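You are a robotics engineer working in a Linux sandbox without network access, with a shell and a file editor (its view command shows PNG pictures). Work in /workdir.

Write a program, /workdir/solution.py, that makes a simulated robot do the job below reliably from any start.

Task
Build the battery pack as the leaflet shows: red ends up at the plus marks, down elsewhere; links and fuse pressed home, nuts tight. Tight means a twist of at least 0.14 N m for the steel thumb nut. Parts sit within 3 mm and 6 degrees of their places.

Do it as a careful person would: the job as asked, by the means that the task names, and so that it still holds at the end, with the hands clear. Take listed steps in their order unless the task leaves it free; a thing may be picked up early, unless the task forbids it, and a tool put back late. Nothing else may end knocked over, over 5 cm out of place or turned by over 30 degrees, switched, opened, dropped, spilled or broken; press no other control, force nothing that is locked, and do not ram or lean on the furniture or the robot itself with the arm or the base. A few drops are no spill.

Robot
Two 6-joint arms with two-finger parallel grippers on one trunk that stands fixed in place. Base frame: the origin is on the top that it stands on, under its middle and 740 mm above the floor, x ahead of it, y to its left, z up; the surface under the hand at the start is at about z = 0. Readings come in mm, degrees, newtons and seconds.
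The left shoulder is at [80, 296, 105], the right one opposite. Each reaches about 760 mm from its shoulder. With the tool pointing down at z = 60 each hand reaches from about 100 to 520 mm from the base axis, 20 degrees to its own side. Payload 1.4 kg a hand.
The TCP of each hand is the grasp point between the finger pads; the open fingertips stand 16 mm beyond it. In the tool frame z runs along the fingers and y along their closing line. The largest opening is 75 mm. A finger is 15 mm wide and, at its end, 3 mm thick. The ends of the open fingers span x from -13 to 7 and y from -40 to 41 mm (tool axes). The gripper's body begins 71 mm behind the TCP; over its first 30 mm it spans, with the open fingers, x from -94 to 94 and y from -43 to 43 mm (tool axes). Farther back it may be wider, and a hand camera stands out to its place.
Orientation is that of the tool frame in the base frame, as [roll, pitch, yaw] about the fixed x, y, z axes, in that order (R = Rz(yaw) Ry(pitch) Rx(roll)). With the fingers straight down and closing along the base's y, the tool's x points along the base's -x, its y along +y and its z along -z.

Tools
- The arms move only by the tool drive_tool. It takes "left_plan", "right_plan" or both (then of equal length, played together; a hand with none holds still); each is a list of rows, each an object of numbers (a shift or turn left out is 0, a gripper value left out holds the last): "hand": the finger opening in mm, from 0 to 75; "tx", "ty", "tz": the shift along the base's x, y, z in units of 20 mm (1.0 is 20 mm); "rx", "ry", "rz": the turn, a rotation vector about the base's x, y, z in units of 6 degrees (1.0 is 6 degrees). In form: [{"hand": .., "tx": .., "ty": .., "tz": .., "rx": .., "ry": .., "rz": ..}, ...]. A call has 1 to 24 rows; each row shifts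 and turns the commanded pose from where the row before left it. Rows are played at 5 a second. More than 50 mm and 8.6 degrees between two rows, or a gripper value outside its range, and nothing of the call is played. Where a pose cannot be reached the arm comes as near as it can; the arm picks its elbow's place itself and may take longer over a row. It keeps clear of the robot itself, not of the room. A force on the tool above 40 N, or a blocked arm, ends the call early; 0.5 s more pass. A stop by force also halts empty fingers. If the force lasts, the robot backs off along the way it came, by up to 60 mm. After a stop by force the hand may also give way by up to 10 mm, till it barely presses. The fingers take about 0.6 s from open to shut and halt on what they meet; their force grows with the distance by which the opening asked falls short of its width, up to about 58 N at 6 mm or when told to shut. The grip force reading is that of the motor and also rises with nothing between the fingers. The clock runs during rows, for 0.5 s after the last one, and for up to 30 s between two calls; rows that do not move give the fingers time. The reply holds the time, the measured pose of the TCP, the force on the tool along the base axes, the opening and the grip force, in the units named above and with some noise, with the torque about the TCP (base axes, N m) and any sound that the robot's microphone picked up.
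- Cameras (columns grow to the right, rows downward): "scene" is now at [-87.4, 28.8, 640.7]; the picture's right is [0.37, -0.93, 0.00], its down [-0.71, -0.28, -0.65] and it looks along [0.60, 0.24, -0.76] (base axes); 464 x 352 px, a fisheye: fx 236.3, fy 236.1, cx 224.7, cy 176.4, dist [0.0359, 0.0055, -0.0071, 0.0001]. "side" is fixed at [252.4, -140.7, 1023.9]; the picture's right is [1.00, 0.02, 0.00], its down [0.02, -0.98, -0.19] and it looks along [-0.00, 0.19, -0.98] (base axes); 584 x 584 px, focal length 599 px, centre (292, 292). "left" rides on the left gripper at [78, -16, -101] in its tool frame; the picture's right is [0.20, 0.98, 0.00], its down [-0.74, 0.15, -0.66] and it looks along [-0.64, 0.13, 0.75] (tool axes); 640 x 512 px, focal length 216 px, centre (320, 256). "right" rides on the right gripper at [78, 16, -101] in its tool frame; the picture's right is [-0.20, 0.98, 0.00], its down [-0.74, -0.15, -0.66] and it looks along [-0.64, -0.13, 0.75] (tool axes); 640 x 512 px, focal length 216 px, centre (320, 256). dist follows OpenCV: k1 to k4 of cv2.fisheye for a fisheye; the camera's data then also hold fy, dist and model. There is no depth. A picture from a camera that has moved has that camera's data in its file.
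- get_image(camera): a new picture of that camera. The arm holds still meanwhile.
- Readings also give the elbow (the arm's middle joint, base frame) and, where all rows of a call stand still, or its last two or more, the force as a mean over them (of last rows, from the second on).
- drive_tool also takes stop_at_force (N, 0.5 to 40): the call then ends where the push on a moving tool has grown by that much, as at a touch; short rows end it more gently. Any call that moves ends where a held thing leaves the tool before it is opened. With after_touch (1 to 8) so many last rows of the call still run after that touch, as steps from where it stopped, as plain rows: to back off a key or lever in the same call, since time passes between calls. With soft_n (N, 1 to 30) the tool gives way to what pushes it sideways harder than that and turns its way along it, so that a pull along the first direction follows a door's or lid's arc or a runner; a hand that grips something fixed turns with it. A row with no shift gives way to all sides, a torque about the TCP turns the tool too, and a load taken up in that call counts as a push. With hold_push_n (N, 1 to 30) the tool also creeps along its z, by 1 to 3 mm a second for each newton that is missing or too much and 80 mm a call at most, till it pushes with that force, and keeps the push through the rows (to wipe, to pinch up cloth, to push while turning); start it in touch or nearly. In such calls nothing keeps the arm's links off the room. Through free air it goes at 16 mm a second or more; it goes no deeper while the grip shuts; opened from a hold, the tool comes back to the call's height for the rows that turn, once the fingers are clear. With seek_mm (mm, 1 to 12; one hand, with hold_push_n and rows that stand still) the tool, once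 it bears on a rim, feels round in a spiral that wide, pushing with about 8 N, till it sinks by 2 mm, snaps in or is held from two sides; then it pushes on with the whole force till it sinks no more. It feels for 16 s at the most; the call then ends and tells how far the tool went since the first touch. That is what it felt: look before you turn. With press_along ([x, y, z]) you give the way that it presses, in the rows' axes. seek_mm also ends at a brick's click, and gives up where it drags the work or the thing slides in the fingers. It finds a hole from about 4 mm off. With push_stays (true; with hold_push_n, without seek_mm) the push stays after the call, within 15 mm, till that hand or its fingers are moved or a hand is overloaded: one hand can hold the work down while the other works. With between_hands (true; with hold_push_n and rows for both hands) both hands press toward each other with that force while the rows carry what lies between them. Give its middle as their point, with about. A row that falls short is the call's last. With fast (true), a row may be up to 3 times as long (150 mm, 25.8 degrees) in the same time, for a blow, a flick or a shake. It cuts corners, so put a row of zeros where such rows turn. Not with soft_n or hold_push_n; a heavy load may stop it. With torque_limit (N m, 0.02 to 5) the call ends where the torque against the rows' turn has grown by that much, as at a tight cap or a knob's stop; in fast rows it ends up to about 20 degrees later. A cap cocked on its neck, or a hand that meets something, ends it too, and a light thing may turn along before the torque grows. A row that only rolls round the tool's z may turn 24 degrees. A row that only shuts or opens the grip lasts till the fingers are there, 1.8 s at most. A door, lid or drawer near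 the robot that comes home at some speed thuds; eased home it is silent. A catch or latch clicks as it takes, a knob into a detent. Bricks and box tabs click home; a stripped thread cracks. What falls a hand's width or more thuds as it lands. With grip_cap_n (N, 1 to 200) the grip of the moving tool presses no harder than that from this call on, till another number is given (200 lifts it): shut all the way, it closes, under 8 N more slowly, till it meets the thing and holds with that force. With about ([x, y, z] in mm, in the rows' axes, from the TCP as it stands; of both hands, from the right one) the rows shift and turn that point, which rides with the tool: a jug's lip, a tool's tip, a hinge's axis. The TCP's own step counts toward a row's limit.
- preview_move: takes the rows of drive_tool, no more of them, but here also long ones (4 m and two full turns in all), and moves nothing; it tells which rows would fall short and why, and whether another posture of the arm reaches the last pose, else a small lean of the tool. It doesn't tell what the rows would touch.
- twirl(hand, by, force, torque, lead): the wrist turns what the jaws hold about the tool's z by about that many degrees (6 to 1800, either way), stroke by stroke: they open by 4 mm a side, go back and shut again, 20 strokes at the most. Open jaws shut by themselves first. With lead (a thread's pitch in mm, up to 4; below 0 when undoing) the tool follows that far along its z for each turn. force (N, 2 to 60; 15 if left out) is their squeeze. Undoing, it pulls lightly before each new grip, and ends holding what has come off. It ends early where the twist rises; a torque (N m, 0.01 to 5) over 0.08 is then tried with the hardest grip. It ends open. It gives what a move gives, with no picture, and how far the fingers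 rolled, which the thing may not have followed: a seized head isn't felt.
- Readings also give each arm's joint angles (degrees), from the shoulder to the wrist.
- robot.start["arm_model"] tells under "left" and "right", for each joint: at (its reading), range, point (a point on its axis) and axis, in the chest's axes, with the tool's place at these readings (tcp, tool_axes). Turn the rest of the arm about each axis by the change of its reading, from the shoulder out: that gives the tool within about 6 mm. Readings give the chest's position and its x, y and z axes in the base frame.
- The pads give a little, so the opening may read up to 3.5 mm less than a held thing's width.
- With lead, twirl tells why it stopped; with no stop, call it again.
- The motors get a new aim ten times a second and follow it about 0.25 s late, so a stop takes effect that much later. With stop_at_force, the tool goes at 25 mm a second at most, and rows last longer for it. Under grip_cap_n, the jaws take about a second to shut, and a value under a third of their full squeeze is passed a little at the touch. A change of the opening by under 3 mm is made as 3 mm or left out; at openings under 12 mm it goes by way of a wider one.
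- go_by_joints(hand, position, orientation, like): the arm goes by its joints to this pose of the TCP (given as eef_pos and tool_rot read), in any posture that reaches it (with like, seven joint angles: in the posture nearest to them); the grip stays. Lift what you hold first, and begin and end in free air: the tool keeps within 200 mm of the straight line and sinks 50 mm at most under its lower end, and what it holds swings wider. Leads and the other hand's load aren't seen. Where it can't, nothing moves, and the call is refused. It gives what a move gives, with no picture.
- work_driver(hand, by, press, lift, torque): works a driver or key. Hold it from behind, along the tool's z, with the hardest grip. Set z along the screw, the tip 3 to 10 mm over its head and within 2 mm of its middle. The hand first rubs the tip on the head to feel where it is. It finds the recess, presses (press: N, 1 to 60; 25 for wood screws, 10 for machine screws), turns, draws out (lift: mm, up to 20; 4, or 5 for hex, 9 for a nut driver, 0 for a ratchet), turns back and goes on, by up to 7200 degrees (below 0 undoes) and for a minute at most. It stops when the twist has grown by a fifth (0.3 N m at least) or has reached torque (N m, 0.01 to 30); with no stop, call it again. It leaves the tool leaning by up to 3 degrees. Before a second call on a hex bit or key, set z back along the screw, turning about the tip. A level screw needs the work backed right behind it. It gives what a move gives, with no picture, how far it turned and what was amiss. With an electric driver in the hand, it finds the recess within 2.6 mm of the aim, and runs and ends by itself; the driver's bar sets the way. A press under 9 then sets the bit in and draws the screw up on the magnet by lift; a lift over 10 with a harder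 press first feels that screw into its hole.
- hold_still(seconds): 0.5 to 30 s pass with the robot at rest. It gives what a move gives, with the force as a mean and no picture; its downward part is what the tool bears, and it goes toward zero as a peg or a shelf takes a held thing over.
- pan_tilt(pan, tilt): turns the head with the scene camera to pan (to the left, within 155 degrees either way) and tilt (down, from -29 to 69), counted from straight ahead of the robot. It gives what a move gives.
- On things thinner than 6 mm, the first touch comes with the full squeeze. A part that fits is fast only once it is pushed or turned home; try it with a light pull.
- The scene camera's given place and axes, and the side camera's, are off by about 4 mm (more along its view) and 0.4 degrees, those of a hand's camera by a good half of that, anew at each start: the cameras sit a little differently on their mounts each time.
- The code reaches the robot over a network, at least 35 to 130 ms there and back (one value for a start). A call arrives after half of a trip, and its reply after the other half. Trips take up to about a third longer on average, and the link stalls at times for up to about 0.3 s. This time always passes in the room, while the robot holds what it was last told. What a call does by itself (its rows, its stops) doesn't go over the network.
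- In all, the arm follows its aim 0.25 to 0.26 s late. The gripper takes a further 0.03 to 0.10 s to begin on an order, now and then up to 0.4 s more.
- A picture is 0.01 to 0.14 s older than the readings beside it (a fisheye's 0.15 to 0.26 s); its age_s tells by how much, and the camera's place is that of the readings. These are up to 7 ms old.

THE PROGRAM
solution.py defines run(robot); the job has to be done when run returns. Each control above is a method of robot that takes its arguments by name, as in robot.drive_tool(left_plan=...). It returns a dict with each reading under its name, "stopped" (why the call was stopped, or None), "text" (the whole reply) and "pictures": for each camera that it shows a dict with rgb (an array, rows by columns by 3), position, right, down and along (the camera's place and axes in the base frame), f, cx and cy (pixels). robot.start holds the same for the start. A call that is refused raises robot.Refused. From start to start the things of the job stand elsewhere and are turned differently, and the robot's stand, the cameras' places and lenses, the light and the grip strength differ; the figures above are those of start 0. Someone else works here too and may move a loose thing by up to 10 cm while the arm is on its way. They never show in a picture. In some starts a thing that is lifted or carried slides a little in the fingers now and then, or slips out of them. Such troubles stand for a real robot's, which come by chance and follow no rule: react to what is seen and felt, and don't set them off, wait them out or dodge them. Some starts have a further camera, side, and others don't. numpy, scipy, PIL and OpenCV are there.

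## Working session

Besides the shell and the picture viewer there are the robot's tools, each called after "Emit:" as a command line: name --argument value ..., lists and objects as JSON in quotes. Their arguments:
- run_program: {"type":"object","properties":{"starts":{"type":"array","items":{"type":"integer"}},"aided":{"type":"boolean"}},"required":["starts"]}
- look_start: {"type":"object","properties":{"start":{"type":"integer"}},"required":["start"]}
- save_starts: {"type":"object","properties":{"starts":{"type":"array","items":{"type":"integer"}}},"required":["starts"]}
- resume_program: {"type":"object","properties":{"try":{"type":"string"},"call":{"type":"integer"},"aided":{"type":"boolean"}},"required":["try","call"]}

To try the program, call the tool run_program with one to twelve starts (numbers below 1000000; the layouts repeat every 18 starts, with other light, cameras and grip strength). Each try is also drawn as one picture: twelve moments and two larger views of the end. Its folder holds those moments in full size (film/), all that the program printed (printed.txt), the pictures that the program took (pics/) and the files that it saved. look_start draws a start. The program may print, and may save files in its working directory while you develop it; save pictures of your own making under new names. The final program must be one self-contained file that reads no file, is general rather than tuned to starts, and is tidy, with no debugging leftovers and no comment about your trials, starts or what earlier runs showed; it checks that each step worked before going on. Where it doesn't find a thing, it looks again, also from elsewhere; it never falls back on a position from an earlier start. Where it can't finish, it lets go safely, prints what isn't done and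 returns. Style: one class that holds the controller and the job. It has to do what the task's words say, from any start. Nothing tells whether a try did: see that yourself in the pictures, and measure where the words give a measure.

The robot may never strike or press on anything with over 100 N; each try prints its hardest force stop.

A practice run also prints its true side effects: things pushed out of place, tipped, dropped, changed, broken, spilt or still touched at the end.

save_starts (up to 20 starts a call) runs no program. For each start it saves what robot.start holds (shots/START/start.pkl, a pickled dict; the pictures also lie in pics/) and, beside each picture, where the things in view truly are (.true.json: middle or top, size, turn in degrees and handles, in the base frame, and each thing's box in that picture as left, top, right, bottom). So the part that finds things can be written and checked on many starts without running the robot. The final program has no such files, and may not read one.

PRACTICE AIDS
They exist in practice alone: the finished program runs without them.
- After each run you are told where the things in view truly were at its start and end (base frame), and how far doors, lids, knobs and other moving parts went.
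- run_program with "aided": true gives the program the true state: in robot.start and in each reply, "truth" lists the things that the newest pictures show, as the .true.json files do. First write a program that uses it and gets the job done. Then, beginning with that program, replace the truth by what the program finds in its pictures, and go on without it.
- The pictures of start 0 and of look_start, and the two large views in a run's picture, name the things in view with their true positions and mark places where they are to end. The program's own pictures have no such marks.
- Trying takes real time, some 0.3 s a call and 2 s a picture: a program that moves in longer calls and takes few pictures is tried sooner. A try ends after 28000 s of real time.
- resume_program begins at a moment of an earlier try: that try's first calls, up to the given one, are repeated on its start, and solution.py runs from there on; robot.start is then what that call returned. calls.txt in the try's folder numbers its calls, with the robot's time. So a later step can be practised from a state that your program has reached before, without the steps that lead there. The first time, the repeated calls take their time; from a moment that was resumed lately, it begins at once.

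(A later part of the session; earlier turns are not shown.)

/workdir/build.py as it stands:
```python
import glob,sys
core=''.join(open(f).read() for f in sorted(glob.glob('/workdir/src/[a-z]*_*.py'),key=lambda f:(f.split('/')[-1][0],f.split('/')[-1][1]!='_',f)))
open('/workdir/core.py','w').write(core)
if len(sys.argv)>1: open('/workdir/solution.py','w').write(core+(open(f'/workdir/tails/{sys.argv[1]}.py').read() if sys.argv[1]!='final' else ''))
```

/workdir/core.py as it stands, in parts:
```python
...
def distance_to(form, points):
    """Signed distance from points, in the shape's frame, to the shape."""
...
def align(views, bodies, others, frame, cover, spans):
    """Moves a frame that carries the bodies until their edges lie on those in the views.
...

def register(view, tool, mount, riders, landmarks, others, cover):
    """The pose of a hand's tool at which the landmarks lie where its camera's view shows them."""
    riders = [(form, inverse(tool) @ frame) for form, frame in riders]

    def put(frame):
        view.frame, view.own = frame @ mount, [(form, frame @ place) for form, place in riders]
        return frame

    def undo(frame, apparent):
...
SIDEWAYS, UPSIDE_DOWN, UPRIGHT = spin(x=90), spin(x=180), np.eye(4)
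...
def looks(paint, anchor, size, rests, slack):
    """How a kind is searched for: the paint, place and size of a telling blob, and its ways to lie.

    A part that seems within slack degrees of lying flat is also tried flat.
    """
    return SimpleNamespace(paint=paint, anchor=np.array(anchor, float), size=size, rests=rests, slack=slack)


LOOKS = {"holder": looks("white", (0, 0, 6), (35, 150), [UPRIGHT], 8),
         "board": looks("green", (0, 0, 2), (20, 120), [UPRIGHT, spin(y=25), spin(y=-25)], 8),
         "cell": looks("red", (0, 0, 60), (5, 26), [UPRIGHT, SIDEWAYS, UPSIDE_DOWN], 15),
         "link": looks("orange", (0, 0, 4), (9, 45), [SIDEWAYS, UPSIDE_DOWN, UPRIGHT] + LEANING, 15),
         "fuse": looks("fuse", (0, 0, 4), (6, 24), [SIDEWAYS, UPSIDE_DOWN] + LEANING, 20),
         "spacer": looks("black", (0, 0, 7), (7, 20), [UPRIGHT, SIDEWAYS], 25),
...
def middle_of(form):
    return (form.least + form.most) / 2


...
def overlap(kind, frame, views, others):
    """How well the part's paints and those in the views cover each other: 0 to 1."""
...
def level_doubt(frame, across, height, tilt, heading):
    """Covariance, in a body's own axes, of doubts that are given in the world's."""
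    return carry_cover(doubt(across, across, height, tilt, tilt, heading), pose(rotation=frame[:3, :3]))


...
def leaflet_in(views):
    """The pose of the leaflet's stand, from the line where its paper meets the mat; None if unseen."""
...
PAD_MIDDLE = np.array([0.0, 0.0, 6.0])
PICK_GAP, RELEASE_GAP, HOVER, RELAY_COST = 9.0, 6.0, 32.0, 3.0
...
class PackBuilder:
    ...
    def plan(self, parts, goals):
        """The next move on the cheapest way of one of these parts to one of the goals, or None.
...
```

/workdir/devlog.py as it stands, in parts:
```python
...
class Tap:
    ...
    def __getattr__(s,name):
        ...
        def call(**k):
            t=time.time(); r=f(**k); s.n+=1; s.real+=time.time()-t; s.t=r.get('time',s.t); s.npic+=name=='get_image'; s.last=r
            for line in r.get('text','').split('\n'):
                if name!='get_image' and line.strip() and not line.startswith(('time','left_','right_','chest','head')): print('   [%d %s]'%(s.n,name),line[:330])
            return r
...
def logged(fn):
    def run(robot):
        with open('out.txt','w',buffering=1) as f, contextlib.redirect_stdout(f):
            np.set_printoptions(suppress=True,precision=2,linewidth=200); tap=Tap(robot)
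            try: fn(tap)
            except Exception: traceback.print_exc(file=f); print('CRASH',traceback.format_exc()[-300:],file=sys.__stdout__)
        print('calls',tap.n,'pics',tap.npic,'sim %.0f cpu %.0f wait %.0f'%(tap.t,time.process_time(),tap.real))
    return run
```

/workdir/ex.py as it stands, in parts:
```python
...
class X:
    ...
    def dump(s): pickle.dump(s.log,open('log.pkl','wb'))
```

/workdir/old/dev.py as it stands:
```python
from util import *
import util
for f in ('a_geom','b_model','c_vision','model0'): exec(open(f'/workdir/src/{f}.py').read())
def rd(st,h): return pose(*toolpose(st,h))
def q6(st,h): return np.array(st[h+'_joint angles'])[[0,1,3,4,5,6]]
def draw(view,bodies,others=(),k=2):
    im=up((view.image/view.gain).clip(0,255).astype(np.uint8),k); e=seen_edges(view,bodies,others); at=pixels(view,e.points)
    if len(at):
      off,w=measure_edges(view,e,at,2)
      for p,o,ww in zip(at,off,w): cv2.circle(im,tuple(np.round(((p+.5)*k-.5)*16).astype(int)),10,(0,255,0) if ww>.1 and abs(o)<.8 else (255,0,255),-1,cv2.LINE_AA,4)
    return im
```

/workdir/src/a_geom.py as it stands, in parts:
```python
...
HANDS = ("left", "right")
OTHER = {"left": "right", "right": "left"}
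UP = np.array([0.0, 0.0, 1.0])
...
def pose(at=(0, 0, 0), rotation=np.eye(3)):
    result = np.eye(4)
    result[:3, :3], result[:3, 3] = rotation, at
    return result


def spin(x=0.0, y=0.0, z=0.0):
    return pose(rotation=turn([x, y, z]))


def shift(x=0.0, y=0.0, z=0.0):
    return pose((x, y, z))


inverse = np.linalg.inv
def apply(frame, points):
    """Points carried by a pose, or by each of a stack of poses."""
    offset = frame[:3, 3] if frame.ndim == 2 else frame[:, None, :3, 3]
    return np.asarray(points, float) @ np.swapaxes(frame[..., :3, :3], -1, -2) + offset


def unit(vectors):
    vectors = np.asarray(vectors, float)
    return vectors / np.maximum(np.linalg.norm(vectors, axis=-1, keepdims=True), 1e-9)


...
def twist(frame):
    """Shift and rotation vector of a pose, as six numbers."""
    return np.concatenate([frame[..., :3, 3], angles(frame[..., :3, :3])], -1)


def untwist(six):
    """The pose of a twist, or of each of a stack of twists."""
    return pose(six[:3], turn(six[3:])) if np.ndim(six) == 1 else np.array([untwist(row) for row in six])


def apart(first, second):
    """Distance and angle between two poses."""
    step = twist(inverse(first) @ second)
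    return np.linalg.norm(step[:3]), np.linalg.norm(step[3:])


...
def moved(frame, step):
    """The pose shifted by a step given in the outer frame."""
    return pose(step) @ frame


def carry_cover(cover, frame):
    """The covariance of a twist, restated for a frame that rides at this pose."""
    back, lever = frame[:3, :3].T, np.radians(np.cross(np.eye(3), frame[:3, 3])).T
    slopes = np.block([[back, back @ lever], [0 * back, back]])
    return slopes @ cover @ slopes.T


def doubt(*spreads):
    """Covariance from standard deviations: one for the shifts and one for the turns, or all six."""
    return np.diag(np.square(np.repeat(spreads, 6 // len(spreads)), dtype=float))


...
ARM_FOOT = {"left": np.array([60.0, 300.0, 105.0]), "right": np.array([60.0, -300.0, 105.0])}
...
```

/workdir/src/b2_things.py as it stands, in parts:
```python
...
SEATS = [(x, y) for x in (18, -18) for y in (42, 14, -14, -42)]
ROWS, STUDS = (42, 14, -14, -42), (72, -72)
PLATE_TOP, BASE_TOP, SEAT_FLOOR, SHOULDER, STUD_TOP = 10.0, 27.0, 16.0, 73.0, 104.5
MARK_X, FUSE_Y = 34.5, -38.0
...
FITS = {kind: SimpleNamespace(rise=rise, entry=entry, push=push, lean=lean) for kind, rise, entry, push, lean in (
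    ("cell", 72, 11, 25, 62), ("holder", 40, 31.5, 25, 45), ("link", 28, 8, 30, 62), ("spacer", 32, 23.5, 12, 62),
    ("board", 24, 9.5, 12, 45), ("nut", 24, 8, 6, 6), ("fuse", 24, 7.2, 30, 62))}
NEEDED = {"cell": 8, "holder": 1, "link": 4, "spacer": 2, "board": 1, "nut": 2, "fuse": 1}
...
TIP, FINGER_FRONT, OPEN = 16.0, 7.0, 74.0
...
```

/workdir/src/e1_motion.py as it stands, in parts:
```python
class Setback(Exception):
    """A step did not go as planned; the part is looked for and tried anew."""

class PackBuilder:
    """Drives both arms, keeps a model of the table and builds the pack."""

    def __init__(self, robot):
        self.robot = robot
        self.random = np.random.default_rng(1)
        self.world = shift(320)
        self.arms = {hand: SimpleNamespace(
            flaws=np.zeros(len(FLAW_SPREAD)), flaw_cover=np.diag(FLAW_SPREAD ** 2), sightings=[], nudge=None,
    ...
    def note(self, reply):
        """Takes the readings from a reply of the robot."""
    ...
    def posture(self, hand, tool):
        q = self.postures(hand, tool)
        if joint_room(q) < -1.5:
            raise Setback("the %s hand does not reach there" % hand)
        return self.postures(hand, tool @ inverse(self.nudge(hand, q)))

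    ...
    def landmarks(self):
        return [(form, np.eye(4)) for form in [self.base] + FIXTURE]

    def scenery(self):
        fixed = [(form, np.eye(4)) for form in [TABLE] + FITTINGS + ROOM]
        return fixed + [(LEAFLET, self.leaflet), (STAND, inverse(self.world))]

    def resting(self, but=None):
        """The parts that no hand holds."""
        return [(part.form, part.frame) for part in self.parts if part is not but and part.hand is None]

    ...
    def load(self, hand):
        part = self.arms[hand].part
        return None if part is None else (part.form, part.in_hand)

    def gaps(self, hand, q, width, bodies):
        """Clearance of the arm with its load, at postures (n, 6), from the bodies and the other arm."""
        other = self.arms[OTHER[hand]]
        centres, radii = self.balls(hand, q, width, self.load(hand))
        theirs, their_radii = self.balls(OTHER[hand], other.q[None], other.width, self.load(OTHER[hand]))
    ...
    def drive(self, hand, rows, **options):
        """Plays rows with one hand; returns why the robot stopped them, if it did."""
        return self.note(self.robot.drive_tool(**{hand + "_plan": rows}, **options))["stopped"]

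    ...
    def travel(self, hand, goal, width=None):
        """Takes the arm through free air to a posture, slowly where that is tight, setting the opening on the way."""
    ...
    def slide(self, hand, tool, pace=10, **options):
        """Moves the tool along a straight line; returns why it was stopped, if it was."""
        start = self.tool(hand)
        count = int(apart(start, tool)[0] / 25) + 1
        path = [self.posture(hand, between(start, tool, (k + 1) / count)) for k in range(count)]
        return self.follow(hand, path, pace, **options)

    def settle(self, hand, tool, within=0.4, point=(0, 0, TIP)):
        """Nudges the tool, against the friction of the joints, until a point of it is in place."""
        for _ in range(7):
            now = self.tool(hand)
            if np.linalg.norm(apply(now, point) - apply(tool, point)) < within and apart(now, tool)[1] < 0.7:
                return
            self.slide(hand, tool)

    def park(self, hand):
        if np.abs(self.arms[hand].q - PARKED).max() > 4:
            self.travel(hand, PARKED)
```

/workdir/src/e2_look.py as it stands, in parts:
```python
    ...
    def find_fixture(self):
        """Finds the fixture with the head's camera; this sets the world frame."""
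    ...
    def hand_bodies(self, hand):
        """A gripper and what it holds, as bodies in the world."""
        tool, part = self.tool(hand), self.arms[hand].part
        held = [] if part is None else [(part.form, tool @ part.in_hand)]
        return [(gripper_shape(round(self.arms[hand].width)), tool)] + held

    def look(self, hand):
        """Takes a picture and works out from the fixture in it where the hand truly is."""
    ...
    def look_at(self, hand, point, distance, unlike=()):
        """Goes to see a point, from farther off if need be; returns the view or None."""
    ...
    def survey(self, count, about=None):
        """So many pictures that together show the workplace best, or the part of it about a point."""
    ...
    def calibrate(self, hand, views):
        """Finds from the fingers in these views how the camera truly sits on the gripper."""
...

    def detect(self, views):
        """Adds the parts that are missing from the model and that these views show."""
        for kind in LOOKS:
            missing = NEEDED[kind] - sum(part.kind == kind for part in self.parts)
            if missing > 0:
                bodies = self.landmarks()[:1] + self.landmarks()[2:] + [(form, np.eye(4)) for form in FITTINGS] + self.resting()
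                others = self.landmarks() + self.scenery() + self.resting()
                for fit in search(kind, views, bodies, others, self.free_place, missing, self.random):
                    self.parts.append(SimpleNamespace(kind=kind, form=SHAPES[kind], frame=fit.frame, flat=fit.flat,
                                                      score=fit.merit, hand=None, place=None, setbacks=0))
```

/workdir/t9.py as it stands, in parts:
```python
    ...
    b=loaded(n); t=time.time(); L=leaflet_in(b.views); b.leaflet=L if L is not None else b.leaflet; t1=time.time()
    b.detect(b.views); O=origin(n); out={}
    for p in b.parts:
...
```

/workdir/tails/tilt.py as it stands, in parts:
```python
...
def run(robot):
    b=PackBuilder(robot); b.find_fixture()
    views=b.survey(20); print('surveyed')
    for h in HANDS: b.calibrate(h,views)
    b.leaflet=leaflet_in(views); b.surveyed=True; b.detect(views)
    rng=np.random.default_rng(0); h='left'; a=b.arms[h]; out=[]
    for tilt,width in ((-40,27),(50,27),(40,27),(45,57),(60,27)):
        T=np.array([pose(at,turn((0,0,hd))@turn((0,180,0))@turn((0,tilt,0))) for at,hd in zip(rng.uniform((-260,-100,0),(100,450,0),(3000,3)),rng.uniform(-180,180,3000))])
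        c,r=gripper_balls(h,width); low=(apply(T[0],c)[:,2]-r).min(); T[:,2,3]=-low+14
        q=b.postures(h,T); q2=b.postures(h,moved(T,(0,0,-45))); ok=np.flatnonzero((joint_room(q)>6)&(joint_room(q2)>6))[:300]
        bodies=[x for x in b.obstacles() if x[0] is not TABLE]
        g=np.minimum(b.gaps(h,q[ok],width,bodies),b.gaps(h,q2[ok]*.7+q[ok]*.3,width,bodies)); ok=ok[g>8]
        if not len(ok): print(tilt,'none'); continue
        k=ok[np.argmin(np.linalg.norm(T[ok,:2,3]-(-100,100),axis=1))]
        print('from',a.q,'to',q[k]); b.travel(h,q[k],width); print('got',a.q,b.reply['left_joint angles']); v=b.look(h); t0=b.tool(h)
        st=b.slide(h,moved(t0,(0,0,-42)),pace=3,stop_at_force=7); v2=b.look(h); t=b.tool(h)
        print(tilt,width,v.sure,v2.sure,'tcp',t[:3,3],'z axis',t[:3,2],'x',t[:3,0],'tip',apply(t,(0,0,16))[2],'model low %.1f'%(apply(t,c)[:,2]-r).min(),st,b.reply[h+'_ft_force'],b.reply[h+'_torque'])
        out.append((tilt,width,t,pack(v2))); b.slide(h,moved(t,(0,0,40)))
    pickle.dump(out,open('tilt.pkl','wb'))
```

```bash
cd /workdir && cat > src/e4_handle.py <<'E'

    # ------------------------------------------------------------ keeping track of parts

    def surroundings(self, part, hand):
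        return self.landmarks() + self.scenery() + self.resting(part) + self.hand_bodies(OTHER[hand])

    def sight(self, part, view, slack=4.0):
        """Fits a resting part anew to a fresh view; returns how it moved, or None if it is not there."""
        others, frame = self.surroundings(part, view.hand), part.frame
        cover = level_doubt(frame, slack, 0.25, 0.25, 2 * slack) if part.flat else level_doubt(frame, slack, 0.6, 2, slack)
        for spans in ((4, 3, 2, 2), (9, 7, 5, 3, 2, 2)):
            found = align([view], [(part.form, frame)], others, frame, cover, spans)
            merit = (found.score + overlap(part.kind, found.frame, [view], others)) / 2
            if merit > 0.7 * min(part.score, 0.8):
                part.frame = found.frame
                return found.frame @ inverse(frame)
        return None

    def follow_load(self, hand, view, way, slack, swing):
        """Fits the part in a hand to that hand's view; it may have slid along a way and swung between the pads."""
        part, tool = self.arms[hand].part, view.tool
        view.own, way = view.own[:1], tool[:3, :3].T @ way * (1, 0, 1)
        cover = doubt(0.25, 0.2, 0.25, 0.3, swing, 0.3)
        cover[:3, :3] += slack ** 2 * np.outer(way, way)
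        frame, others = tool @ part.in_hand, self.surroundings(part, hand)
        found = align([view], [(part.form, frame)], others, frame, carry_cover(cover, pose(-PAD_MIDDLE) @ part.in_hand), (5, 3, 2, 2))
        found.overlap = overlap(part.kind, found.frame, [view], others)
        part.in_hand = inverse(tool) @ found.frame
        return found

    def check_hold(self, hand):
        """Raises a setback if the hand has lost its part."""
        arm = self.arms[hand]
        part = arm.part
        if not -4.5 < arm.width - part.grip.width < 2:
            part.frame, part.hand, arm.part = self.tool(hand) @ part.in_hand, None, None
            raise Lost(part, "the %s is not in the %s hand" % (part.kind, hand))

    def look_with_load(self, hand):
        self.check_hold(hand)
        self.follow_load(hand, self.look(hand), -UP, 2.0, 3.0)

    def close_views(self, point, count):
        views = []
        for hand in sorted(HANDS, key=lambda hand: abs(apply(self.world, point)[1] - ARM_FOOT[hand][1])):
            with contextlib.suppress(Setback):
                self.park(OTHER[hand])
                while len(views) < count:
                    view = self.look_at(hand, point, 150, [unit(view.frame[:3, 3] - point) for view in views])
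                    if view is None:
                        break
                    views.append(view)
            if len(views) == count:
                break
        return views

    def missing(self):
        return [kind for kind in NEEDED if sum(part.kind == kind for part in self.parts) < NEEDED[kind]]

    def find_again(self, part):
        """Forgets where a part was and looks for it there, then about there, then everywhere."""
        point = apply(part.frame, middle_of(part.form))
        point[2] = min(point[2], 40 if distance_to(self.base, point[None] * (1, 1, 0))[0] > 15 else 100)
        views = self.close_views(point, 3)
        self.parts, count = [other for other in self.parts if other is not part], len(self.parts)
        for more in (0, 8, 20):
            views += self.survey(more, point if more < 20 else None) if more else []
            self.detect(views, [part.kind])
            if len(self.parts) >= count:
                self.parts[-1].setbacks = part.setbacks
                return

    # ------------------------------------------------------------ taking and leaving parts

    def set_width(self, hand, width):
        self.drive(hand, [{"hand": float(min(width, OPEN))}])

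    def lift(self, hand, height):
        for share in (1, 0.6, 0.3):
            with contextlib.suppress(Setback):
                return self.slide(hand, moved(self.tool(hand), share * height * UP), 14)

    def pick(self, move):
        """Comes down on a part from above, aiming by the hand's camera, and lifts it."""
        hand, part, arm, tool = move.hand, move.part, self.arms[move.hand], move.tool
        self.park(OTHER[hand])
        self.travel(hand, self.posture(hand, moved(tool, HOVER * UP)), min(OPEN, move.grip.width + PICK_GAP))
        for height in (12, 0, 0):
            change = self.sight(part, self.look(hand))
            if change is None:
                raise Lost(part, "the %s is not where it was" % part.kind)
            tool = change @ tool
            if np.any(np.greater(apart(tool, move.tool), (7, 12))):
                raise Setback("the %s lies a little elsewhere" % part.kind)
            if height:
                self.settle(hand, moved(tool, HOVER * UP), 1.5)
            stopped = self.slide(hand, moved(tool, height * UP)) or self.settle(hand, moved(tool, height * UP), 0.7)
            if stopped:
                raise Setback("the way down to the %s is blocked" % part.kind)
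        self.set_width(hand, 0)
        offset = twist(inverse(self.tool(hand)) @ tool) * (1, 0, 1, 0, 1, 0)
        arm.part, part.hand, part.grip, part.in_hand = part, hand, move.grip, untwist(offset) @ inverse(move.grip.tool)
        self.check_hold(hand)
        self.follow_load(hand, self.look(hand), np.cross(tool[:3, 1], UP), 1.0, 0.7)
        self.lift(hand, HOVER)
        self.look_with_load(hand)

    def let_go(self, hand, gap, rise):
        arm = self.arms[hand]
        part = arm.part
        part.frame, part.hand, arm.part = self.tool(hand) @ part.in_hand, None, None
        self.set_width(hand, part.grip.width + gap)
        self.lift(hand, rise)

    def bring_over(self, hand, frame, heights):
        """Carries the part in a hand to a height over a pose, then down by stages, watching how it is held."""
        part = self.arms[hand].part
        self.travel(hand, self.posture(hand, moved(frame @ inverse(part.in_hand), heights[0] * UP)))
        for height in heights[1:]:
            self.look_with_load(hand)
            aim = moved(frame @ inverse(part.in_hand), height * UP)
            self.slide(hand, aim)
            self.settle(hand, aim, 0.4, apply(part.in_hand, (0, 0, 0)))

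    def put_down(self, move):
        """Leaves the part in a hand on the table, to be gripped anew."""
        hand, part = move.hand, move.part
        frame = move.tool @ part.in_hand
        self.bring_over(hand, frame, (HOVER, 5))
        self.look_with_load(hand)
        self.slide(hand, moved(frame @ inverse(part.in_hand), -0.7 * UP), 3)
        self.let_go(hand, PICK_GAP, HOVER)
        part.frame, part.flat, part.score = move.rest, True, 0.8
        if self.sight(part, self.look(hand), 6) is None:
            raise Lost(part, "the %s did not stay where it was put" % part.kind)

    def fit_in(self, move):
        """Feels the part in a hand into its place, pushes it home and lets go."""
        hand, part, fitting = move.hand, move.part, FITS[move.part.kind]
        frame = move.tool @ part.in_hand
        self.bring_over(hand, frame, (fitting.rise, fitting.entry + 3, fitting.entry + 2))
        self.drive(hand, [{}] * 2, seek_mm=4, hold_push_n=fitting.push, press_along=[0, 0, -1])
        self.look_with_load(hand)
        if part.kind == "nut":
            self.tighten(hand)
        self.let_go(hand, RELEASE_GAP, fitting.rise)
        part.frame, part.place, move.goal.part = frame, move.goal, part
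        self.look(hand)

    def tighten(self, hand):
        for _ in range(4):
            self.note(self.robot.twirl(hand=hand, by=1800, force=20, torque=0.2, lead=0.8))
E
cat > src/e5_job.py <<'E'

    # ------------------------------------------------------------ the job

    def prepare(self):
        """Finds the fixture, calibrates both hands and finds the parts."""
        self.find_fixture()
        views = self.survey(20)
        for hand in HANDS:
            self.calibrate(hand, views)
        leaflet = leaflet_in(views)
        self.leaflet, self.surveyed = self.leaflet if leaflet is None else leaflet, True
        self.detect(views, LOOKS)

    def stages(self):
        """The steps of the leaflet: a name, a kind of part and the places that it goes to."""
        upright = [shift(x, y, SEAT_FLOOR) for (x, y), plus in zip(SEATS, self.plus) if plus]
        inverted = [shift(x, y, SEAT_FLOOR + 65) @ UPSIDE_DOWN for (x, y), plus in zip(SEATS, self.plus) if not plus]
        stages = [("cells, red end up", "cell", upright), ("cells, red end down", "cell", inverted),
                  ("cell holder", "holder", [shift(z=SHOULDER)]),
                  ("links", "link", [shift(0, y, SHOULDER + 8) for y in ROWS]),
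                  ("spacers", "spacer", [shift(0, y, SHOULDER + 8) for y in STUDS]),
                  ("board", "board", [shift(z=SHOULDER + 22)]),
                  ("nuts", "nut", [shift(0, y, SHOULDER + 23.6) for y in STUDS]),
                  ("fuse", "fuse", [shift(0, FUSE_Y, SHOULDER + 31.6) @ spin(z=90)])]
        return [SimpleNamespace(name=name, kind=kind, goals=[SimpleNamespace(frame=frame, part=None) for frame in frames])
                for name, kind, frames in stages]

    def advance(self, kind, goals):
        """Makes one move toward filling one of these goals."""
        parts = [part for part in self.parts if part.kind == kind and part.place is None]
        if not parts:
            self.detect(self.survey(20), [kind])
            return
        parts = [part for part in parts if part.hand] or parts
        move = self.plan(parts, goals)
        if move is None:
            raise Lost(parts[0], "no way to handle the %s" % kind)
        if move.grip is not None:
            self.pick(move)
        elif move.goal is None:
            self.put_down(move)
        else:
            self.fit_in(move)

    def build(self):
        self.prepare()
        for stage in self.stages():
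            for _ in range(12 * len(stage.goals)):
                goals = [goal for goal in stage.goals if goal.part is None]
                if not goals:
                    break
                try:
                    self.advance(stage.kind, goals)
                except Lost as trouble:
                    print(trouble)
                    self.find_again(trouble.part)
                except Setback as trouble:
                    print(trouble)
        for hand in HANDS:
            self.park(hand)
E
python - <<'E'
s=open('src/e1_motion.py').read()
s=s.replace('''class PackBuilder:''','''class Lost(Setback):
    """A part is not where it was thought to be."""

    def __init__(self, part, reason):
        super().__init__(reason)
        self.part = part


class PackBuilder:''')
s=s.replace('''                return
            self.slide(hand, tool)
''','''                return None
            stopped = self.slide(hand, tool)
            if stopped:
                return stopped
        return None
''')
open('src/e1_motion.py','w').write(s)
s=open('src/e2_look.py').read()
s=s.replace("def detect(self, views):","def detect(self, views, kinds):").replace("        for kind in LOOKS:\n            missing","        for kind in kinds:\n            missing")
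open('src/e2_look.py','w').write(s)
s=open('t9.py').read(); open('t9.py','w').write(s.replace("b.detect(b.views)","b.detect(b.views,LOOKS)"))
E
ls runs/013_start5/pics | head -5; cat runs/013_start5/pics/$(ls runs/013_start5/pics | grep json | tail -1) | head -c 600
```

```text
000_left.json
000_left.png
000_right.json
000_right.png
000_scene.json
{"position": [187.9, 446.2, 174.1], "right": [-0.6199, -0.7598, 0.1956], "down": [-0.7765, 0.5585, -0.2915], "along": [0.1122, -0.3326, -0.9363], "f": 215.7, "cx": 320.0, "cy": 256.0, "age_s": 0.114}
```

```bash
cd /workdir && ls runs/013_start5/pics | sed -n '7,14p' | tr '\n' ' '; python - <<'E'
s=open('src/e5_job.py').read()
s=s.replace("        self.detect(views, LOOKS)\n","        self.detect(views, LOOKS)\n        self.stages = self.leaflet_steps()\n").replace("def stages(self)","def leaflet_steps(self)")
s=s.replace("""    def build(self):
        self.prepare()
        for stage in self.stages():""","""    def assemble(self):
        for stage in self.stages:""")
open('src/e5_job.py','w').write(s)
s=open('devlog.py').read()
s=s.replace("not line.startswith(('time','left_','right_','chest','head'))","not line.startswith(('time','left_','right_','chest','head','left joints allow','right joints allow'))")
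open('devlog.py','w').write(s)
E
cat > devjob.py <<'E'
"""dev instrumentation: logging, checkpoints (ck/N.pkl), view metadata (looks.pkl)"""
from devlog import *
import copy,json
def instrument(G,b,tap):
    np_=np; B=G['PackBuilder']; twist,inverse,apart=G['twist'],G['inverse'],G['apart']
    os.makedirs('ck',exist_ok=True); looks=open('looks.pkl','ab')
    f1=lambda a: '['+' '.join('%.1f'%x for x in np.ravel(a))+']'
    tilt=lambda T: int(round(np.degrees(np.arccos(np.clip(-T[2,2],-1,1)))*np.sign(-T[2,0]+1e-3)))
    def wrap(name,fn):
        orig=getattr(B,name); setattr(B,name,lambda self,*a,**k: fn(orig,self,*a,**k))
    st=dict(depth=0)
    def advance(o,self,*a):
        state={k:v for k,v in vars(self).items() if k not in('robot','relays','reply')}
        pickle.dump(state,open('ck/%d.pkl'%tap.n,'wb')); print('== call',tap.n,'t=%.0f'%tap.t,a[0],len(a[1]),'cpu %.0f'%time.process_time())
        return o(self,*a)
    def plan(o,self,parts,goals,*a,**k):
        t=time.process_time(); m=o(self,parts,goals,*a,**k)
        print(' plan %.1fs'%(time.process_time()-t),None if m is None else (m.hand,'pick' if m.grip else 'relay' if m.goal is None else 'place','tilt',tilt(m.tool),f1(m.tool[:3,3]),'cost %.1f'%m.cost,m.grip and 'w%.0f'%m.grip.width)); return m
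    def look(o,self,hand):
        before=self.tool(hand); v=o(self,hand); v.pic=tap.npic
        m=copy.copy(v); m.image=None; m.n=tap.n; ids={id(f):k for k,f in G['SHAPES'].items()}
        m.own=[]; part=self.arms[hand].part; m.held=part and (part.kind,part.in_hand); m.parts=[(p.kind,p.frame) for p in self.parts if p.hand is None]; m.other=(self.tool(G['OTHER'][hand]),self.arms[G['OTHER'][hand]].width)
        pickle.dump(m,looks); looks.flush()
        if self.surveyed: print('  look',tap.npic,hand[0],'sure' if v.sure else 'UNSURE','%.2f/%d'%st['reg'],f1(twist(inverse(before)@v.tool)),'tcp',f1(v.tool[:3,3]))
        return v
    reg=G['register']
    def register(*a):
        f=reg(*a); st['reg']=(f.score,f.count); return f
    G['register']=register
    al=G['align']
    def align(*a):
        f=al(*a); st['al']=f; return f
    G['align']=align
    ov=G['overlap']
    def overlap(*a):
        f=ov(*a); st['ov']=f; return f
    G['overlap']=overlap
    def sight(o,self,part,view,*a,**k):
        old=part.frame; r=o(self,part,view,*a,**k); f=st['al']
        print('   sight',part.kind,'OK' if r is not None else 'NO','e%.2f/%d o%.2f'%(f.score,f.count,st['ov']),'moved',f1(f.frame[:3,3]-old[:3,3]),'%.1fdeg'%apart(old,f.frame)[1]); return r
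    def follow_load(o,self,hand,*a,**k):
        part=self.arms[hand].part; old=part.in_hand; r=o(self,hand,*a,**k); f=st['al']; P=G['pose'](G['PAD_MIDDLE']); W=self.tool(hand)@part.in_hand
        print('   load e%.2f/%d o%.2f'%(f.score,f.count,st['ov']),'slip',f1(twist(inverse(P)@part.in_hand@inverse(old)@P)),'w%.1f'%self.arms[hand].width,'at',f1(W[:3,3]),'z',f1(W[:3,2]*57.3)); return r
    def settle(o,self,hand,tool,*a,**k):
        n=tap.n; e0=self.tool(hand)[:3,3]-tool[:3,3]; r=o(self,hand,tool,*a,**k)
        if tap.n>n: print('   settle',tap.n-n,f1(e0),'->',f1(self.tool(hand)[:3,3]-tool[:3,3]),'%.1fdeg'%apart(self.tool(hand),tool)[1])
        return r
    def drive(o,self,hand,rows,**k):
        t=tap.t; p=self.tool(hand)[:3,3]; r=o(self,hand,rows,**k)
        if k or (len(rows)<3 and 'hand' in rows[0]): print('   drive',tap.n,k,rows[0].get('hand'),'%.1fs'%(tap.t-t),'went',f1(self.tool(hand)[:3,3]-p),'F',f1(self.reply[hand+'_ft_force']),'w%.1f'%self.arms[hand].width,'g%.0f'%self.reply[hand+'_finger_force'])
        return r
    def detect(o,self,views,kinds):
        n=len(self.parts); t=time.process_time(); o(self,views,kinds)
        print(' detect %d views %.0fs'%(len(views),time.process_time()-t),' '.join('%s%s%.2f%s'%(p.kind[:2],f1(p.frame[:3,3].round()).replace('.0',''),p.score,'' if p.flat else 't') for p in self.parts[n:]))
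    for n,f in list(locals().items()):
        if n in('advance','plan','look','sight','follow_load','settle','drive','detect'): wrap(n,f)
def job(G,robot,tweak=None):
    b=G['PackBuilder'].__new__(G['PackBuilder'])
    if robot.start['time']>1:
        path=open('/workdir/resume.txt').read().strip(); vars(b).update(pickle.load(open(path,'rb'))); b.robot=robot; b.relays={}; b.note(robot.start)
        robot.n=int(os.path.basename(path)[:-4]); robot.t=robot.start['time']
        for p in b.parts: p.form=G['SHAPES'][p.kind]
        instrument(G,b,robot)
    else:
        b.__init__(robot); instrument(G,b,robot); b.prepare()
    if tweak: tweak(b)
    b.assemble()
E
cat > tails/one.py <<'E'

import sys; sys.path.insert(0,'/workdir')
from devjob import *
def tweak(b):
    for s in b.stages:
        if s.kind in('cell','link'): s.goals=s.goals[:1]
@logged
def run(robot): job(globals(),robot,tweak)
E
cat > tails/all.py <<'E'

import sys; sys.path.insert(0,'/workdir')
from devjob import *
@logged
def run(robot): job(globals(),robot)
E
cat > tails/cells.py <<'E'

import sys; sys.path.insert(0,'/workdir')
from devjob import *
def tweak(b):
    b.stages=b.stages[:2]
    for s in b.stages: s.goals=s.goals[:1]
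@logged
def run(robot): job(globals(),robot,tweak)
E
python build.py cells
```

```text
000_side.json 000_side.png 002_scene.json 002_scene.png 007_left.json 007_left.png 010_left.json 010_left.png 
```

Emit:
run_program --starts '[1]'

```text
start 1: the program ran to its end; ended at 347 s after 183 calls; force stops 0; side effects: none; picture: runs/014_start1/film.png
truly, at the start (base frame, mm): light blue lithium cell middle [274.0, 126.0, 43.0], turned 48.0 degrees; light blue lithium cell middle [416.0, 225.0, 33.0], turned 57.0 degrees; light blue lithium cell middle [244.0, 277.0, 33.0], turned 98.0 degrees; light blue lithium cell middle [235.0, 143.0, 43.0], turned -4.0 degrees; light blue lithium cell middle [308.0, 217.0, 43.0], turned -90.0 degrees; light blue lithium cell middle [421.0, 112.0, 33.0], turned -39.0 degrees; light blue lithium cell middle [382.0, 131.0, 43.0], turned 67.0 degrees; light blue lithium cell middle [364.0, 95.0, 43.0], turned -178.0 degrees; white cell holder middle [203.0, -10.0, 22.0], turned -90.0 degrees; black spacer middle [364.0, -185.0, 17.0], turned -90.0 degrees; black spacer middle [327.0, -210.0, 17.0], turned -135.0 degrees; protection board middle [375.0, -10.0, 25.0], turned -90.0 degrees; orange link middle [155.0, -148.0, 13.0], turned -180.0 degrees; orange link middle [338.0, -300.0, 12.0], turned -110.0 degrees; orange link middle [276.0, -323.0, 7.0], turned -56.0 degrees; orange link middle [145.0, -258.0, 12.0], turned -177.0 degrees
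truly, at the end (base frame, mm): light blue lithium cell middle [274.0, 126.0, 43.0], turned 48.0 degrees; light blue lithium cell middle [416.0, 225.0, 33.0], turned 57.0 degrees; light blue lithium cell middle [244.0, 277.0, 33.0], turned 98.0 degrees; light blue lithium cell middle [313.0, 33.0, 50.0], turned -50.0 degrees; light blue lithium cell middle [308.0, 217.0, 43.0], turned -90.0 degrees; light blue lithium cell middle [421.0, 112.0, 33.0], turned -39.0 degrees; light blue lithium cell middle [313.0, 4.0, 50.0], turned 52.0 degrees; light blue lithium cell middle [364.0, 95.0, 43.0], turned -178.0 degrees; white cell holder middle [203.0, -10.0, 22.0], turned -90.0 degrees; black spacer middle [364.0, -185.0, 17.0], turned -90.0 degrees; black spacer middle [327.0, -210.0, 17.0], turned -135.0 degrees; protection board middle [375.0, -10.0, 25.0], turned -90.0 degrees; orange link middle [155.0, -148.0, 13.0], turned 180.0 degrees; orange link middle [338.0, -300.0, 12.0], turned -110.0 degrees; orange link middle [276.0, -323.0, 7.0], turned -56.0 degrees; orange link middle [145.0, -258.0, 12.0], turned -177.0 degrees
calls 183 pics 50 sim 347 cpu 39 wait 419
```

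```bash
cd /workdir && head -c 9000 runs/014_start1/out.txt
```

```text
   [14 drive_tool] the left forearm leant on something, up to 42 N
   [14 drive_tool] stops so far: 1
   [14 drive_tool] stopped in row 22 (left hand): the arm was blocked; the commanded pose is now the measured one
   [15 drive_tool] the left forearm leant on something, up to 7 N
   [15 drive_tool] stops so far: 1
   [17 drive_tool] stops so far: 1
   [19 drive_tool] stops so far: 1
   [21 drive_tool] stops so far: 1
   [23 drive_tool] stops so far: 1
   [24 drive_tool] stops so far: 1
   [25 drive_tool] stops so far: 1
   [27 drive_tool] stops so far: 1
   [29 drive_tool] stops so far: 1
   [31 drive_tool] stops so far: 1
   [32 drive_tool] stops so far: 1
   [33 drive_tool] stops so far: 1
   [34 drive_tool] stops so far: 1
   [36 drive_tool] stops so far: 1
   [38 drive_tool] stops so far: 1
   [40 drive_tool] stops so far: 1
   [42 drive_tool] stops so far: 1
   [44 drive_tool] stops so far: 1
   [46 drive_tool] stops so far: 1
   [47 drive_tool] stops so far: 1
   [49 drive_tool] stops so far: 1
   [51 drive_tool] stops so far: 1
   [53 drive_tool] stops so far: 1
 detect 20 views 20s ho[-92 -0 18]0.92 bo[80 0 18]0.88 ce[13 227 10]0.92 ce[-60 153 10]0.82 ce[87 141 10]0.81 ce[-51 287 0]0.80 ce[126 122 0]0.79 ce[69 105 10]0.77 ce[121 235 0]0.69 ce[-21 136 10]0.66 li[-141 -137 13]0.91t li[-150 -249 12]0.85t li[-19 -314 6]0.81 li[45 -291 7]0.75t fu[-65 -182 13]0.78 sp[32 -200 10]0.85 sp[68 -175 10]0.81 nu[-18 -228 10]0.94 nu[107 -192 10]0.86
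== call 53 t=120 cell 1 cpu 25
 plan 2.2s ('left', 'pick', 'tilt', 20, '[85.2 141.9 68.8]', 'cost 1.6', 'w18')
   [54 drive_tool] stops so far: 1
   [55 drive_tool] stops so far: 1
  look 22 l sure 0.89/288 [-0.3 -1.4 0.1 0.2 -0.1 0.0] tcp [82.6 140.2 101.7]
   sight cell OK e0.78/104 o0.84 moved [0.2 -0.0 -0.0] 0.1deg
   [57 drive_tool] stops so far: 1
   [58 drive_tool] stops so far: 1
   settle 2 [-2.9 -1.6 0.9] -> [0.5 -0.1 -1.1] 0.1deg
   [59 drive_tool] stops so far: 1
   [60 drive_tool] stops so far: 1
   [61 drive_tool] stops so far: 1
   [62 drive_tool] stops so far: 1
   [63 drive_tool] stops so far: 1
   [64 drive_tool] stops so far: 1
   [65 drive_tool] stops so far: 1
   [66 drive_tool] stops so far: 1
   settle 7 [-0.4 0.5 1.3] -> [-0.6 0.4 -0.7] 0.2deg
  look 23 l sure 0.90/261 [0.0 0.2 0.1 -0.1 -0.0 -0.0] tcp [85.0 142.4 79.9]
   sight cell OK e0.76/112 o0.86 moved [-0.0 -0.0 0.0] 0.0deg
   [68 drive_tool] stops so far: 1
  look 24 l sure 0.89/251 [0.1 0.1 -0.2 -0.0 -0.1 -0.0] tcp [85.2 142.3 69.3]
   sight cell OK e0.76/109 o0.84 moved [0.0 0.0 0.0] 0.1deg
   [70 drive_tool] stops so far: 1
   [71 drive_tool] stops so far: 1
   drive 71 {} 0.0 1.0s went [0.1 -1.0 -0.5] F [-2.1 1.6 0.4] w17.2 g58
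  look 25 l sure 0.90/254 [0.3 0.9 -0.2 0.1 -0.0 -0.1] tcp [85.7 142.2 68.8]
   load e0.82/67 o0.88 slip [-0.6 -0.1 0.2 0.2 0.1 -0.1] w17.2 at [87.6 141.0 10.3] z [0.1 -0.0 57.3]
   [73 drive_tool] stops so far: 1
  look 26 l sure 0.92/278 [0.8 -1.6 0.4 0.1 0.1 0.1] tcp [84.3 142.7 97.5]
   load e0.82/74 o0.87 slip [-0.0 0.0 -0.0 0.0 -0.1 -0.0] w17.2 at [86.0 141.5 39.0] z [0.2 -0.1 57.3]
== call 74 t=164 cell 1 cpu 29
 plan 0.2s ('left', 'place', 'tilt', 20, '[16.4 15.7 74.5]', 'cost 0.6', None)
   [75 drive_tool] stops so far: 1
  look 27 l sure 0.90/527 [0.6 0.1 -0.4 0.1 0.0 0.0] tcp [14.9 15.9 147.5]
   load e0.83/70 o0.71 slip [0.0 -0.0 0.0 0.0 0.1 -0.0] w17.2 at [16.4 14.3 89.0] z [0.1 -0.1 57.3]
   [77 drive_tool] stops so far: 1
   [78 drive_tool] stops so far: 1
   [79 drive_tool] stops so far: 1
   [80 drive_tool] stops so far: 1
   [81 drive_tool] stops so far: 1
   [82 drive_tool] stops so far: 1
   settle 5 [3.8 -0.8 3.4] -> [0.1 0.1 0.3] 0.1deg
  look 28 l sure 0.87/477 [0.2 -0.9 0.6 -0.0 0.0 0.0] tcp [15.9 15.2 88.2]
   load e0.84/71 o0.73 slip [0.0 0.1 -0.1 -0.0 -0.1 0.0] w17.2 at [17.6 13.4 29.7] z [-0.1 0.2 57.3]
   [84 drive_tool] stops so far: 1
   [85 drive_tool] stops so far: 1
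   [86 drive_tool] stops so far: 1
   [87 drive_tool] stops so far: 1
   [88 drive_tool] stops so far: 1
   settle 4 [-0.1 -0.5 1.5] -> [0.0 0.0 -0.1] 0.1deg
   [89 drive_tool] the left tool went since the first touch: [0.1, -0.2, 0.0]
   [89 drive_tool] stops so far: 1
   drive 89 {'seek_mm': 4, 'hold_push_n': 25, 'press_along': [0, 0, -1]} None 18.1s went [0.3 0.5 -13.8] F [1.5 -0.7 11.6] w17.2 g58
  look 29 l sure 0.88/445 [-0.8 -0.3 -1.8 0.1 -0.3 0.0] tcp [16.6 15.8 75.6]
   load e0.85/51 o0.76 slip [0.1 0.1 0.2 -0.1 1.1 0.0] w17.2 at [18.1 13.8 17.0] z [0.1 0.4 57.3]
   [91 drive_tool] stops so far: 1
   drive 91 {} 24.0 2.1s went [0.4 -0.7 1.3] F [-0.7 0.4 -1.2] w24.1 g0
   [92 drive_tool] stops so far: 1
  look 30 l sure 0.91/514 [0.8 -0.3 0.5 -0.1 0.1 -0.0] tcp [16.0 19.6 142.3]
== call 93 t=200 cell 1 cpu 29
 plan 1.3s ('left', 'pick', 'tilt', -55, '[-68.5 150.7 66.7]', 'cost 9.4', 'w18')
   [94 drive_tool] stops so far: 1
   [95 drive_tool] stops so far: 1
  look 31 l sure 0.82/550 [1.0 -1.3 1.0 0.1 0.0 -0.2] tcp [-67.7 152.6 97.8]
   sight cell OK e0.88/64 o0.63 moved [0.2 0.4 -0.0] 0.1deg
   [97 drive_tool] stops so far: 1
   [98 drive_tool] stops so far: 1
   settle 2 [0.6 1.5 -0.9] -> [0.2 -0.1 -0.8] 0.4deg
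   [99 drive_tool] stops so far: 1
   [100 drive_tool] stops so far: 1
   [101 drive_tool] stops so far: 1
   [102 drive_tool] stops so far: 1
   [103 drive_tool] stops so far: 1
   [104 drive_tool] stops so far: 1
   [105 drive_tool] stops so far: 1
   settle 6 [0.7 1.9 -0.1] -> [0.2 0.4 -0.4] 0.2deg
  look 32 l sure 0.83/505 [-0.0 0.3 -1.0 -0.3 0.0 0.1] tcp [-68.9 151.0 78.8]
   sight cell OK e0.63/82 o0.68 moved [0.1 0.2 -0.0] 0.0deg
   [107 drive_tool] stops so far: 1
   [108 drive_tool] stops so far: 1
   settle 1 [-0.8 -1.8 0.3] -> [-0.1 0.4 0.3] 0.3deg
  look 33 l sure 0.85/467 [0.1 0.5 -0.4 -0.1 -0.0 -0.0] tcp [-68.5 150.9 67.2]
   sight cell OK e0.63/93 o0.63 moved [-0.1 -0.1 -0.0] 0.1deg
   [110 drive_tool] stops so far: 1
   [111 drive_tool] stops so far: 1
   drive 111 {} 0.0 1.0s went [0.1 -0.2 -0.3] F [0.3 0.7 -0.1] w16.8 g58
  look 34 l sure 0.87/474 [0.4 -0.3 -0.1 -0.1 -0.0 -0.0] tcp [-68.3 151.1 66.5]
   load e0.49/47 o0.61 slip [-0.3 0.0 -0.3 0.0 0.0 0.0] w16.8 at [-60.0 153.3 10.5] z [-0.2 -0.1 57.3]
   [113 drive_tool] stops so far: 1
  look 35 l sure 0.82/551 [0.6 -0.5 0.2 -0.0 0.0 -0.1] tcp [-68.3 151.0 96.2]
   load e0.49/46 o0.55 slip [-0.0 0.0 0.0 0.0 0.0 0.0] w16.8 at [-59.9 153.2 40.2] z [-0.2 -0.1 57.3]
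== call 114 t=224 cell 1 cpu 31
 plan 0.2s ('left', 'relay', 'tilt', 35, '[22.0 307.9 17.4]', 'cost 6.7', None)
   [115 drive_tool] stops so far: 1
   [116 drive_tool] stops so far: 1
   [117 drive_tool] stops so far: 1
  look 36 l sure 0.97/72 [0.4 -0.6 0.5 0.0 0.1 0.0] tcp [21.6 308.7 51.6]
   load e0.40/36 o0.40 slip [-0.1 -0.0 -0.1 -0.0 0.1 -0.0] w16.8 at [40.9 361.3 42.9] z [-19.8 -53.8 0.3]
   [119 drive_tool] stops so far: 1
   [120 drive_tool] stops so far: 1
   [121 drive_tool] stops so far: 1
   settle 2 [-0.4 -0.0 -0.5] -> [0.2 -0.0 -0.1] 0.3deg
  look 37 l sure 0.94/61 [0.6 -0.2 -0.4 0.0 0.1 0.0] tcp [22.2 307.0 22.1]
   load e0.45/5 o0.21 slip [0.1 -0.0 0.2 -0.0 -0.1 -0.0] w16.8 at [41.3 359.7 13.6] z [-19.5 -53.9 0.0]
   [123 drive_tool] stops so far: 1
   [124 drive_tool] stops so far: 1
   drive 124 {} 27.0 1.0s went [0.2 -0.2 -0.4] F [-2.6 1.4 0.4] w26.8 g0
   [125 drive_tool] stops so far: 1
  look 38 l sure 0.97/74 [-0.6 0.4 0.5 0.0 -0.1 -0.2] tcp [22.3 306.8 48.5]
   sight cell NO e0.66/29 o0.16 moved [-3.4 2.1 0.0] 1.9deg
the cell did not stay where it was put
   [127 drive_tool] stops so far: 1
  look 39 l UNSURE 0.82/23 [0.3 -0.2 -0.3 -0.0 -0.0 -0.0] tcp [30.3 365.8 55.0]
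   [129 drive_tool] stops so far: 1
   [130 drive_tool] stops so far: 1
  look 40 l UNSURE 0.99/34 [0.2 -0.3 -0.1 0.0 -0.1 -0.0] tcp [28.9 372.5 46.7]
   [132 drive_tool] stops so far: 1
   [133 drive_tool] stops so far: 1
  look 41 l sure 0.73/131 [-0.2 0.6 -0.5 0.0 0.0 -0.1] tcp [43.1 366.2 52.2]
 detect 3 views 1s ce[38 358 9]0.50
== call 134 t=265 cell 1 cpu 33
 plan 0.8s ('left', 'pick', 'tilt', -30, '[35.5 351.4 17.2]', 'cost 3.5', 'w18')
   [135 drive_tool] stops so far: 1
  look 42 l sure 0.87/103 [0.8 -0.5 -0.3 -0.0 -0.1 -0.0] tcp [37.9 348.7 50.7]
   sight cell OK e0.43/118 o0.46 moved [-0.1 -0.3 -0.0] 0.1deg
   [137 drive_tool] stops so far: 1
   settle 1 [2.5 -2.4 1.5] -> [0.1 -0.7 -0.2] 0.2deg
   [138 drive_tool] stops so far: 1
   [139 drive_tool] stops so far: 1
   [140 drive_tool] stops so far: 1
   [141 drive_tool] stops so far: 1
   [142 drive_tool] stops so far: 1
   [143 drive_tool] stops so far: 1
   settle 5 [-0.5 -0.6 1.0] -> [0.1 0.4 0.1] 0.3deg
  look 43 l sure 0.93/86 [-0.5 -0.3 -0.3 -0.0 -0.1 -0.2] tcp [35.9 352.0 29.3]
   sight cell OK e0.43/120 o0.57 moved [0.7 1.4 0.0] 0.0deg
   [145 drive_tool] stops so far: 1
   [146 drive_tool] stops so far: 1
   [147 drive_tool] stops so far: 1
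   [148 drive_tool] stops so far: 1
   [149 drive_tool] stops so far: 1
   settle 4 [0.4 0.9 2.9] -> [0.0 -0.0 -0.3] 0.3deg
  look 44 l sure 0.9
```

```bash
cd /workdir && sed -i "s/'right joints allow'/'right joints allow','stops so far'/" devlog.py
grep -v "stops so far" runs/014_start1/out.txt | awk '/look 44/{f=1} f' | cut -c1-220; sed -n 10,18p runs/014_start1/calls.txt | tr '\n' ';'
```

```text
  look 44 l sure 0.94/82 [0.1 0.1 -0.0 0.1 -0.1 -0.1] tcp [36.0 352.4 17.0]
   sight cell OK e0.72/119 o0.58 moved [1.2 2.4 -0.0] 0.4deg
   settle 4 [0.7 0.1 -0.6] -> [-0.0 0.4 0.3] 0.2deg
   drive 156 {} 0.0 1.0s went [0.5 0.8 0.3] F [-2.5 -0.6 -0.5] w17.2 g58
  look 45 l sure 0.93/80 [1.1 -0.1 -0.2 -0.0 -0.1 0.1] tcp [37.5 355.3 18.5]
   load e0.82/92 o0.71 slip [-1.2 -0.0 -0.7 -0.1 -0.0 0.1] w17.2 at [40.0 361.9 9.9] z [-19.9 -53.7 -0.1]
  look 46 l sure 0.89/95 [0.5 0.0 0.3 -0.1 -0.1 -0.0] tcp [36.8 355.2 48.9]
   load e0.83/92 o0.73 slip [-0.2 0.0 0.4 -0.0 0.3 0.0] w17.2 at [39.2 361.8 39.9] z [-20.0 -53.7 0.2]
== call 159 t=290 cell 1 cpu 34
 plan 0.1s ('left', 'place', 'tilt', 61, '[13.5 49.8 74.0]', 'cost 1.9', None)
  look 47 l sure 0.84/255 [-0.4 1.2 -0.3 -0.2 -0.3 -0.0] tcp [12.5 52.6 143.9]
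   load e0.77/65 o0.66 slip [0.3 0.1 0.2 -0.0 -1.0 0.0] w17.2 at [17.1 45.0 150.7] z [0.2 -0.9 -57.3]
   settle 3 [0.7 0.2 0.3] -> [-0.1 -0.2 -0.1] 0.3deg
  look 48 l sure 0.82/312 [-0.0 -0.7 -0.0 0.1 -0.1 0.1] tcp [12.8 49.2 88.3]
   load e0.80/24 o0.56 slip [-0.0 -0.0 -0.0 0.0 -1.2 -0.0] w17.2 at [17.1 41.6 95.0] z [0.7 -1.0 -57.3]
   settle 7 [-0.0 -0.2 0.5] -> [-0.6 1.1 -1.7] 0.3deg
   [177 drive_tool] the left tool went since the first touch: [-4.3, 4.5, -1.5]
   drive 177 {'seek_mm': 4, 'hold_push_n': 25, 'press_along': [0, 0, -1]} None 18.0s went [-3.2 3.8 -16.9] F [-5.7 5.4 13.3] w17.2 g58
  look 49 l UNSURE 0.38/131 [0.5 -0.9 0.2 -0.0 0.1 -0.1] tcp [8.9 54.2 68.4]
   load e0.99/3 o0.20 slip [-0.4 0.0 -0.2 -0.0 0.1 0.0] w17.2 at [12.6 47.1 76.5] z [4.7 -5.5 -56.8]
   drive 179 {} 24.0 1.8s went [1.2 1.9 -0.6] F [0.9 -0.4 17.2] w24.1 g0
  look 50 l sure 0.86/332 [-0.4 -0.5 -0.0 0.1 -0.1 -0.0] tcp [-0.9 69.5 112.9]
10 20.4 s drive_tool;11 20.6 s get_image;12 23.6 s drive_tool;13 23.7 s get_image;14 29.0 s drive_tool;15 30.3 s drive_tool;16 30.4 s get_image;17 34.8 s drive_tool;18 34.9 s get_image;
```

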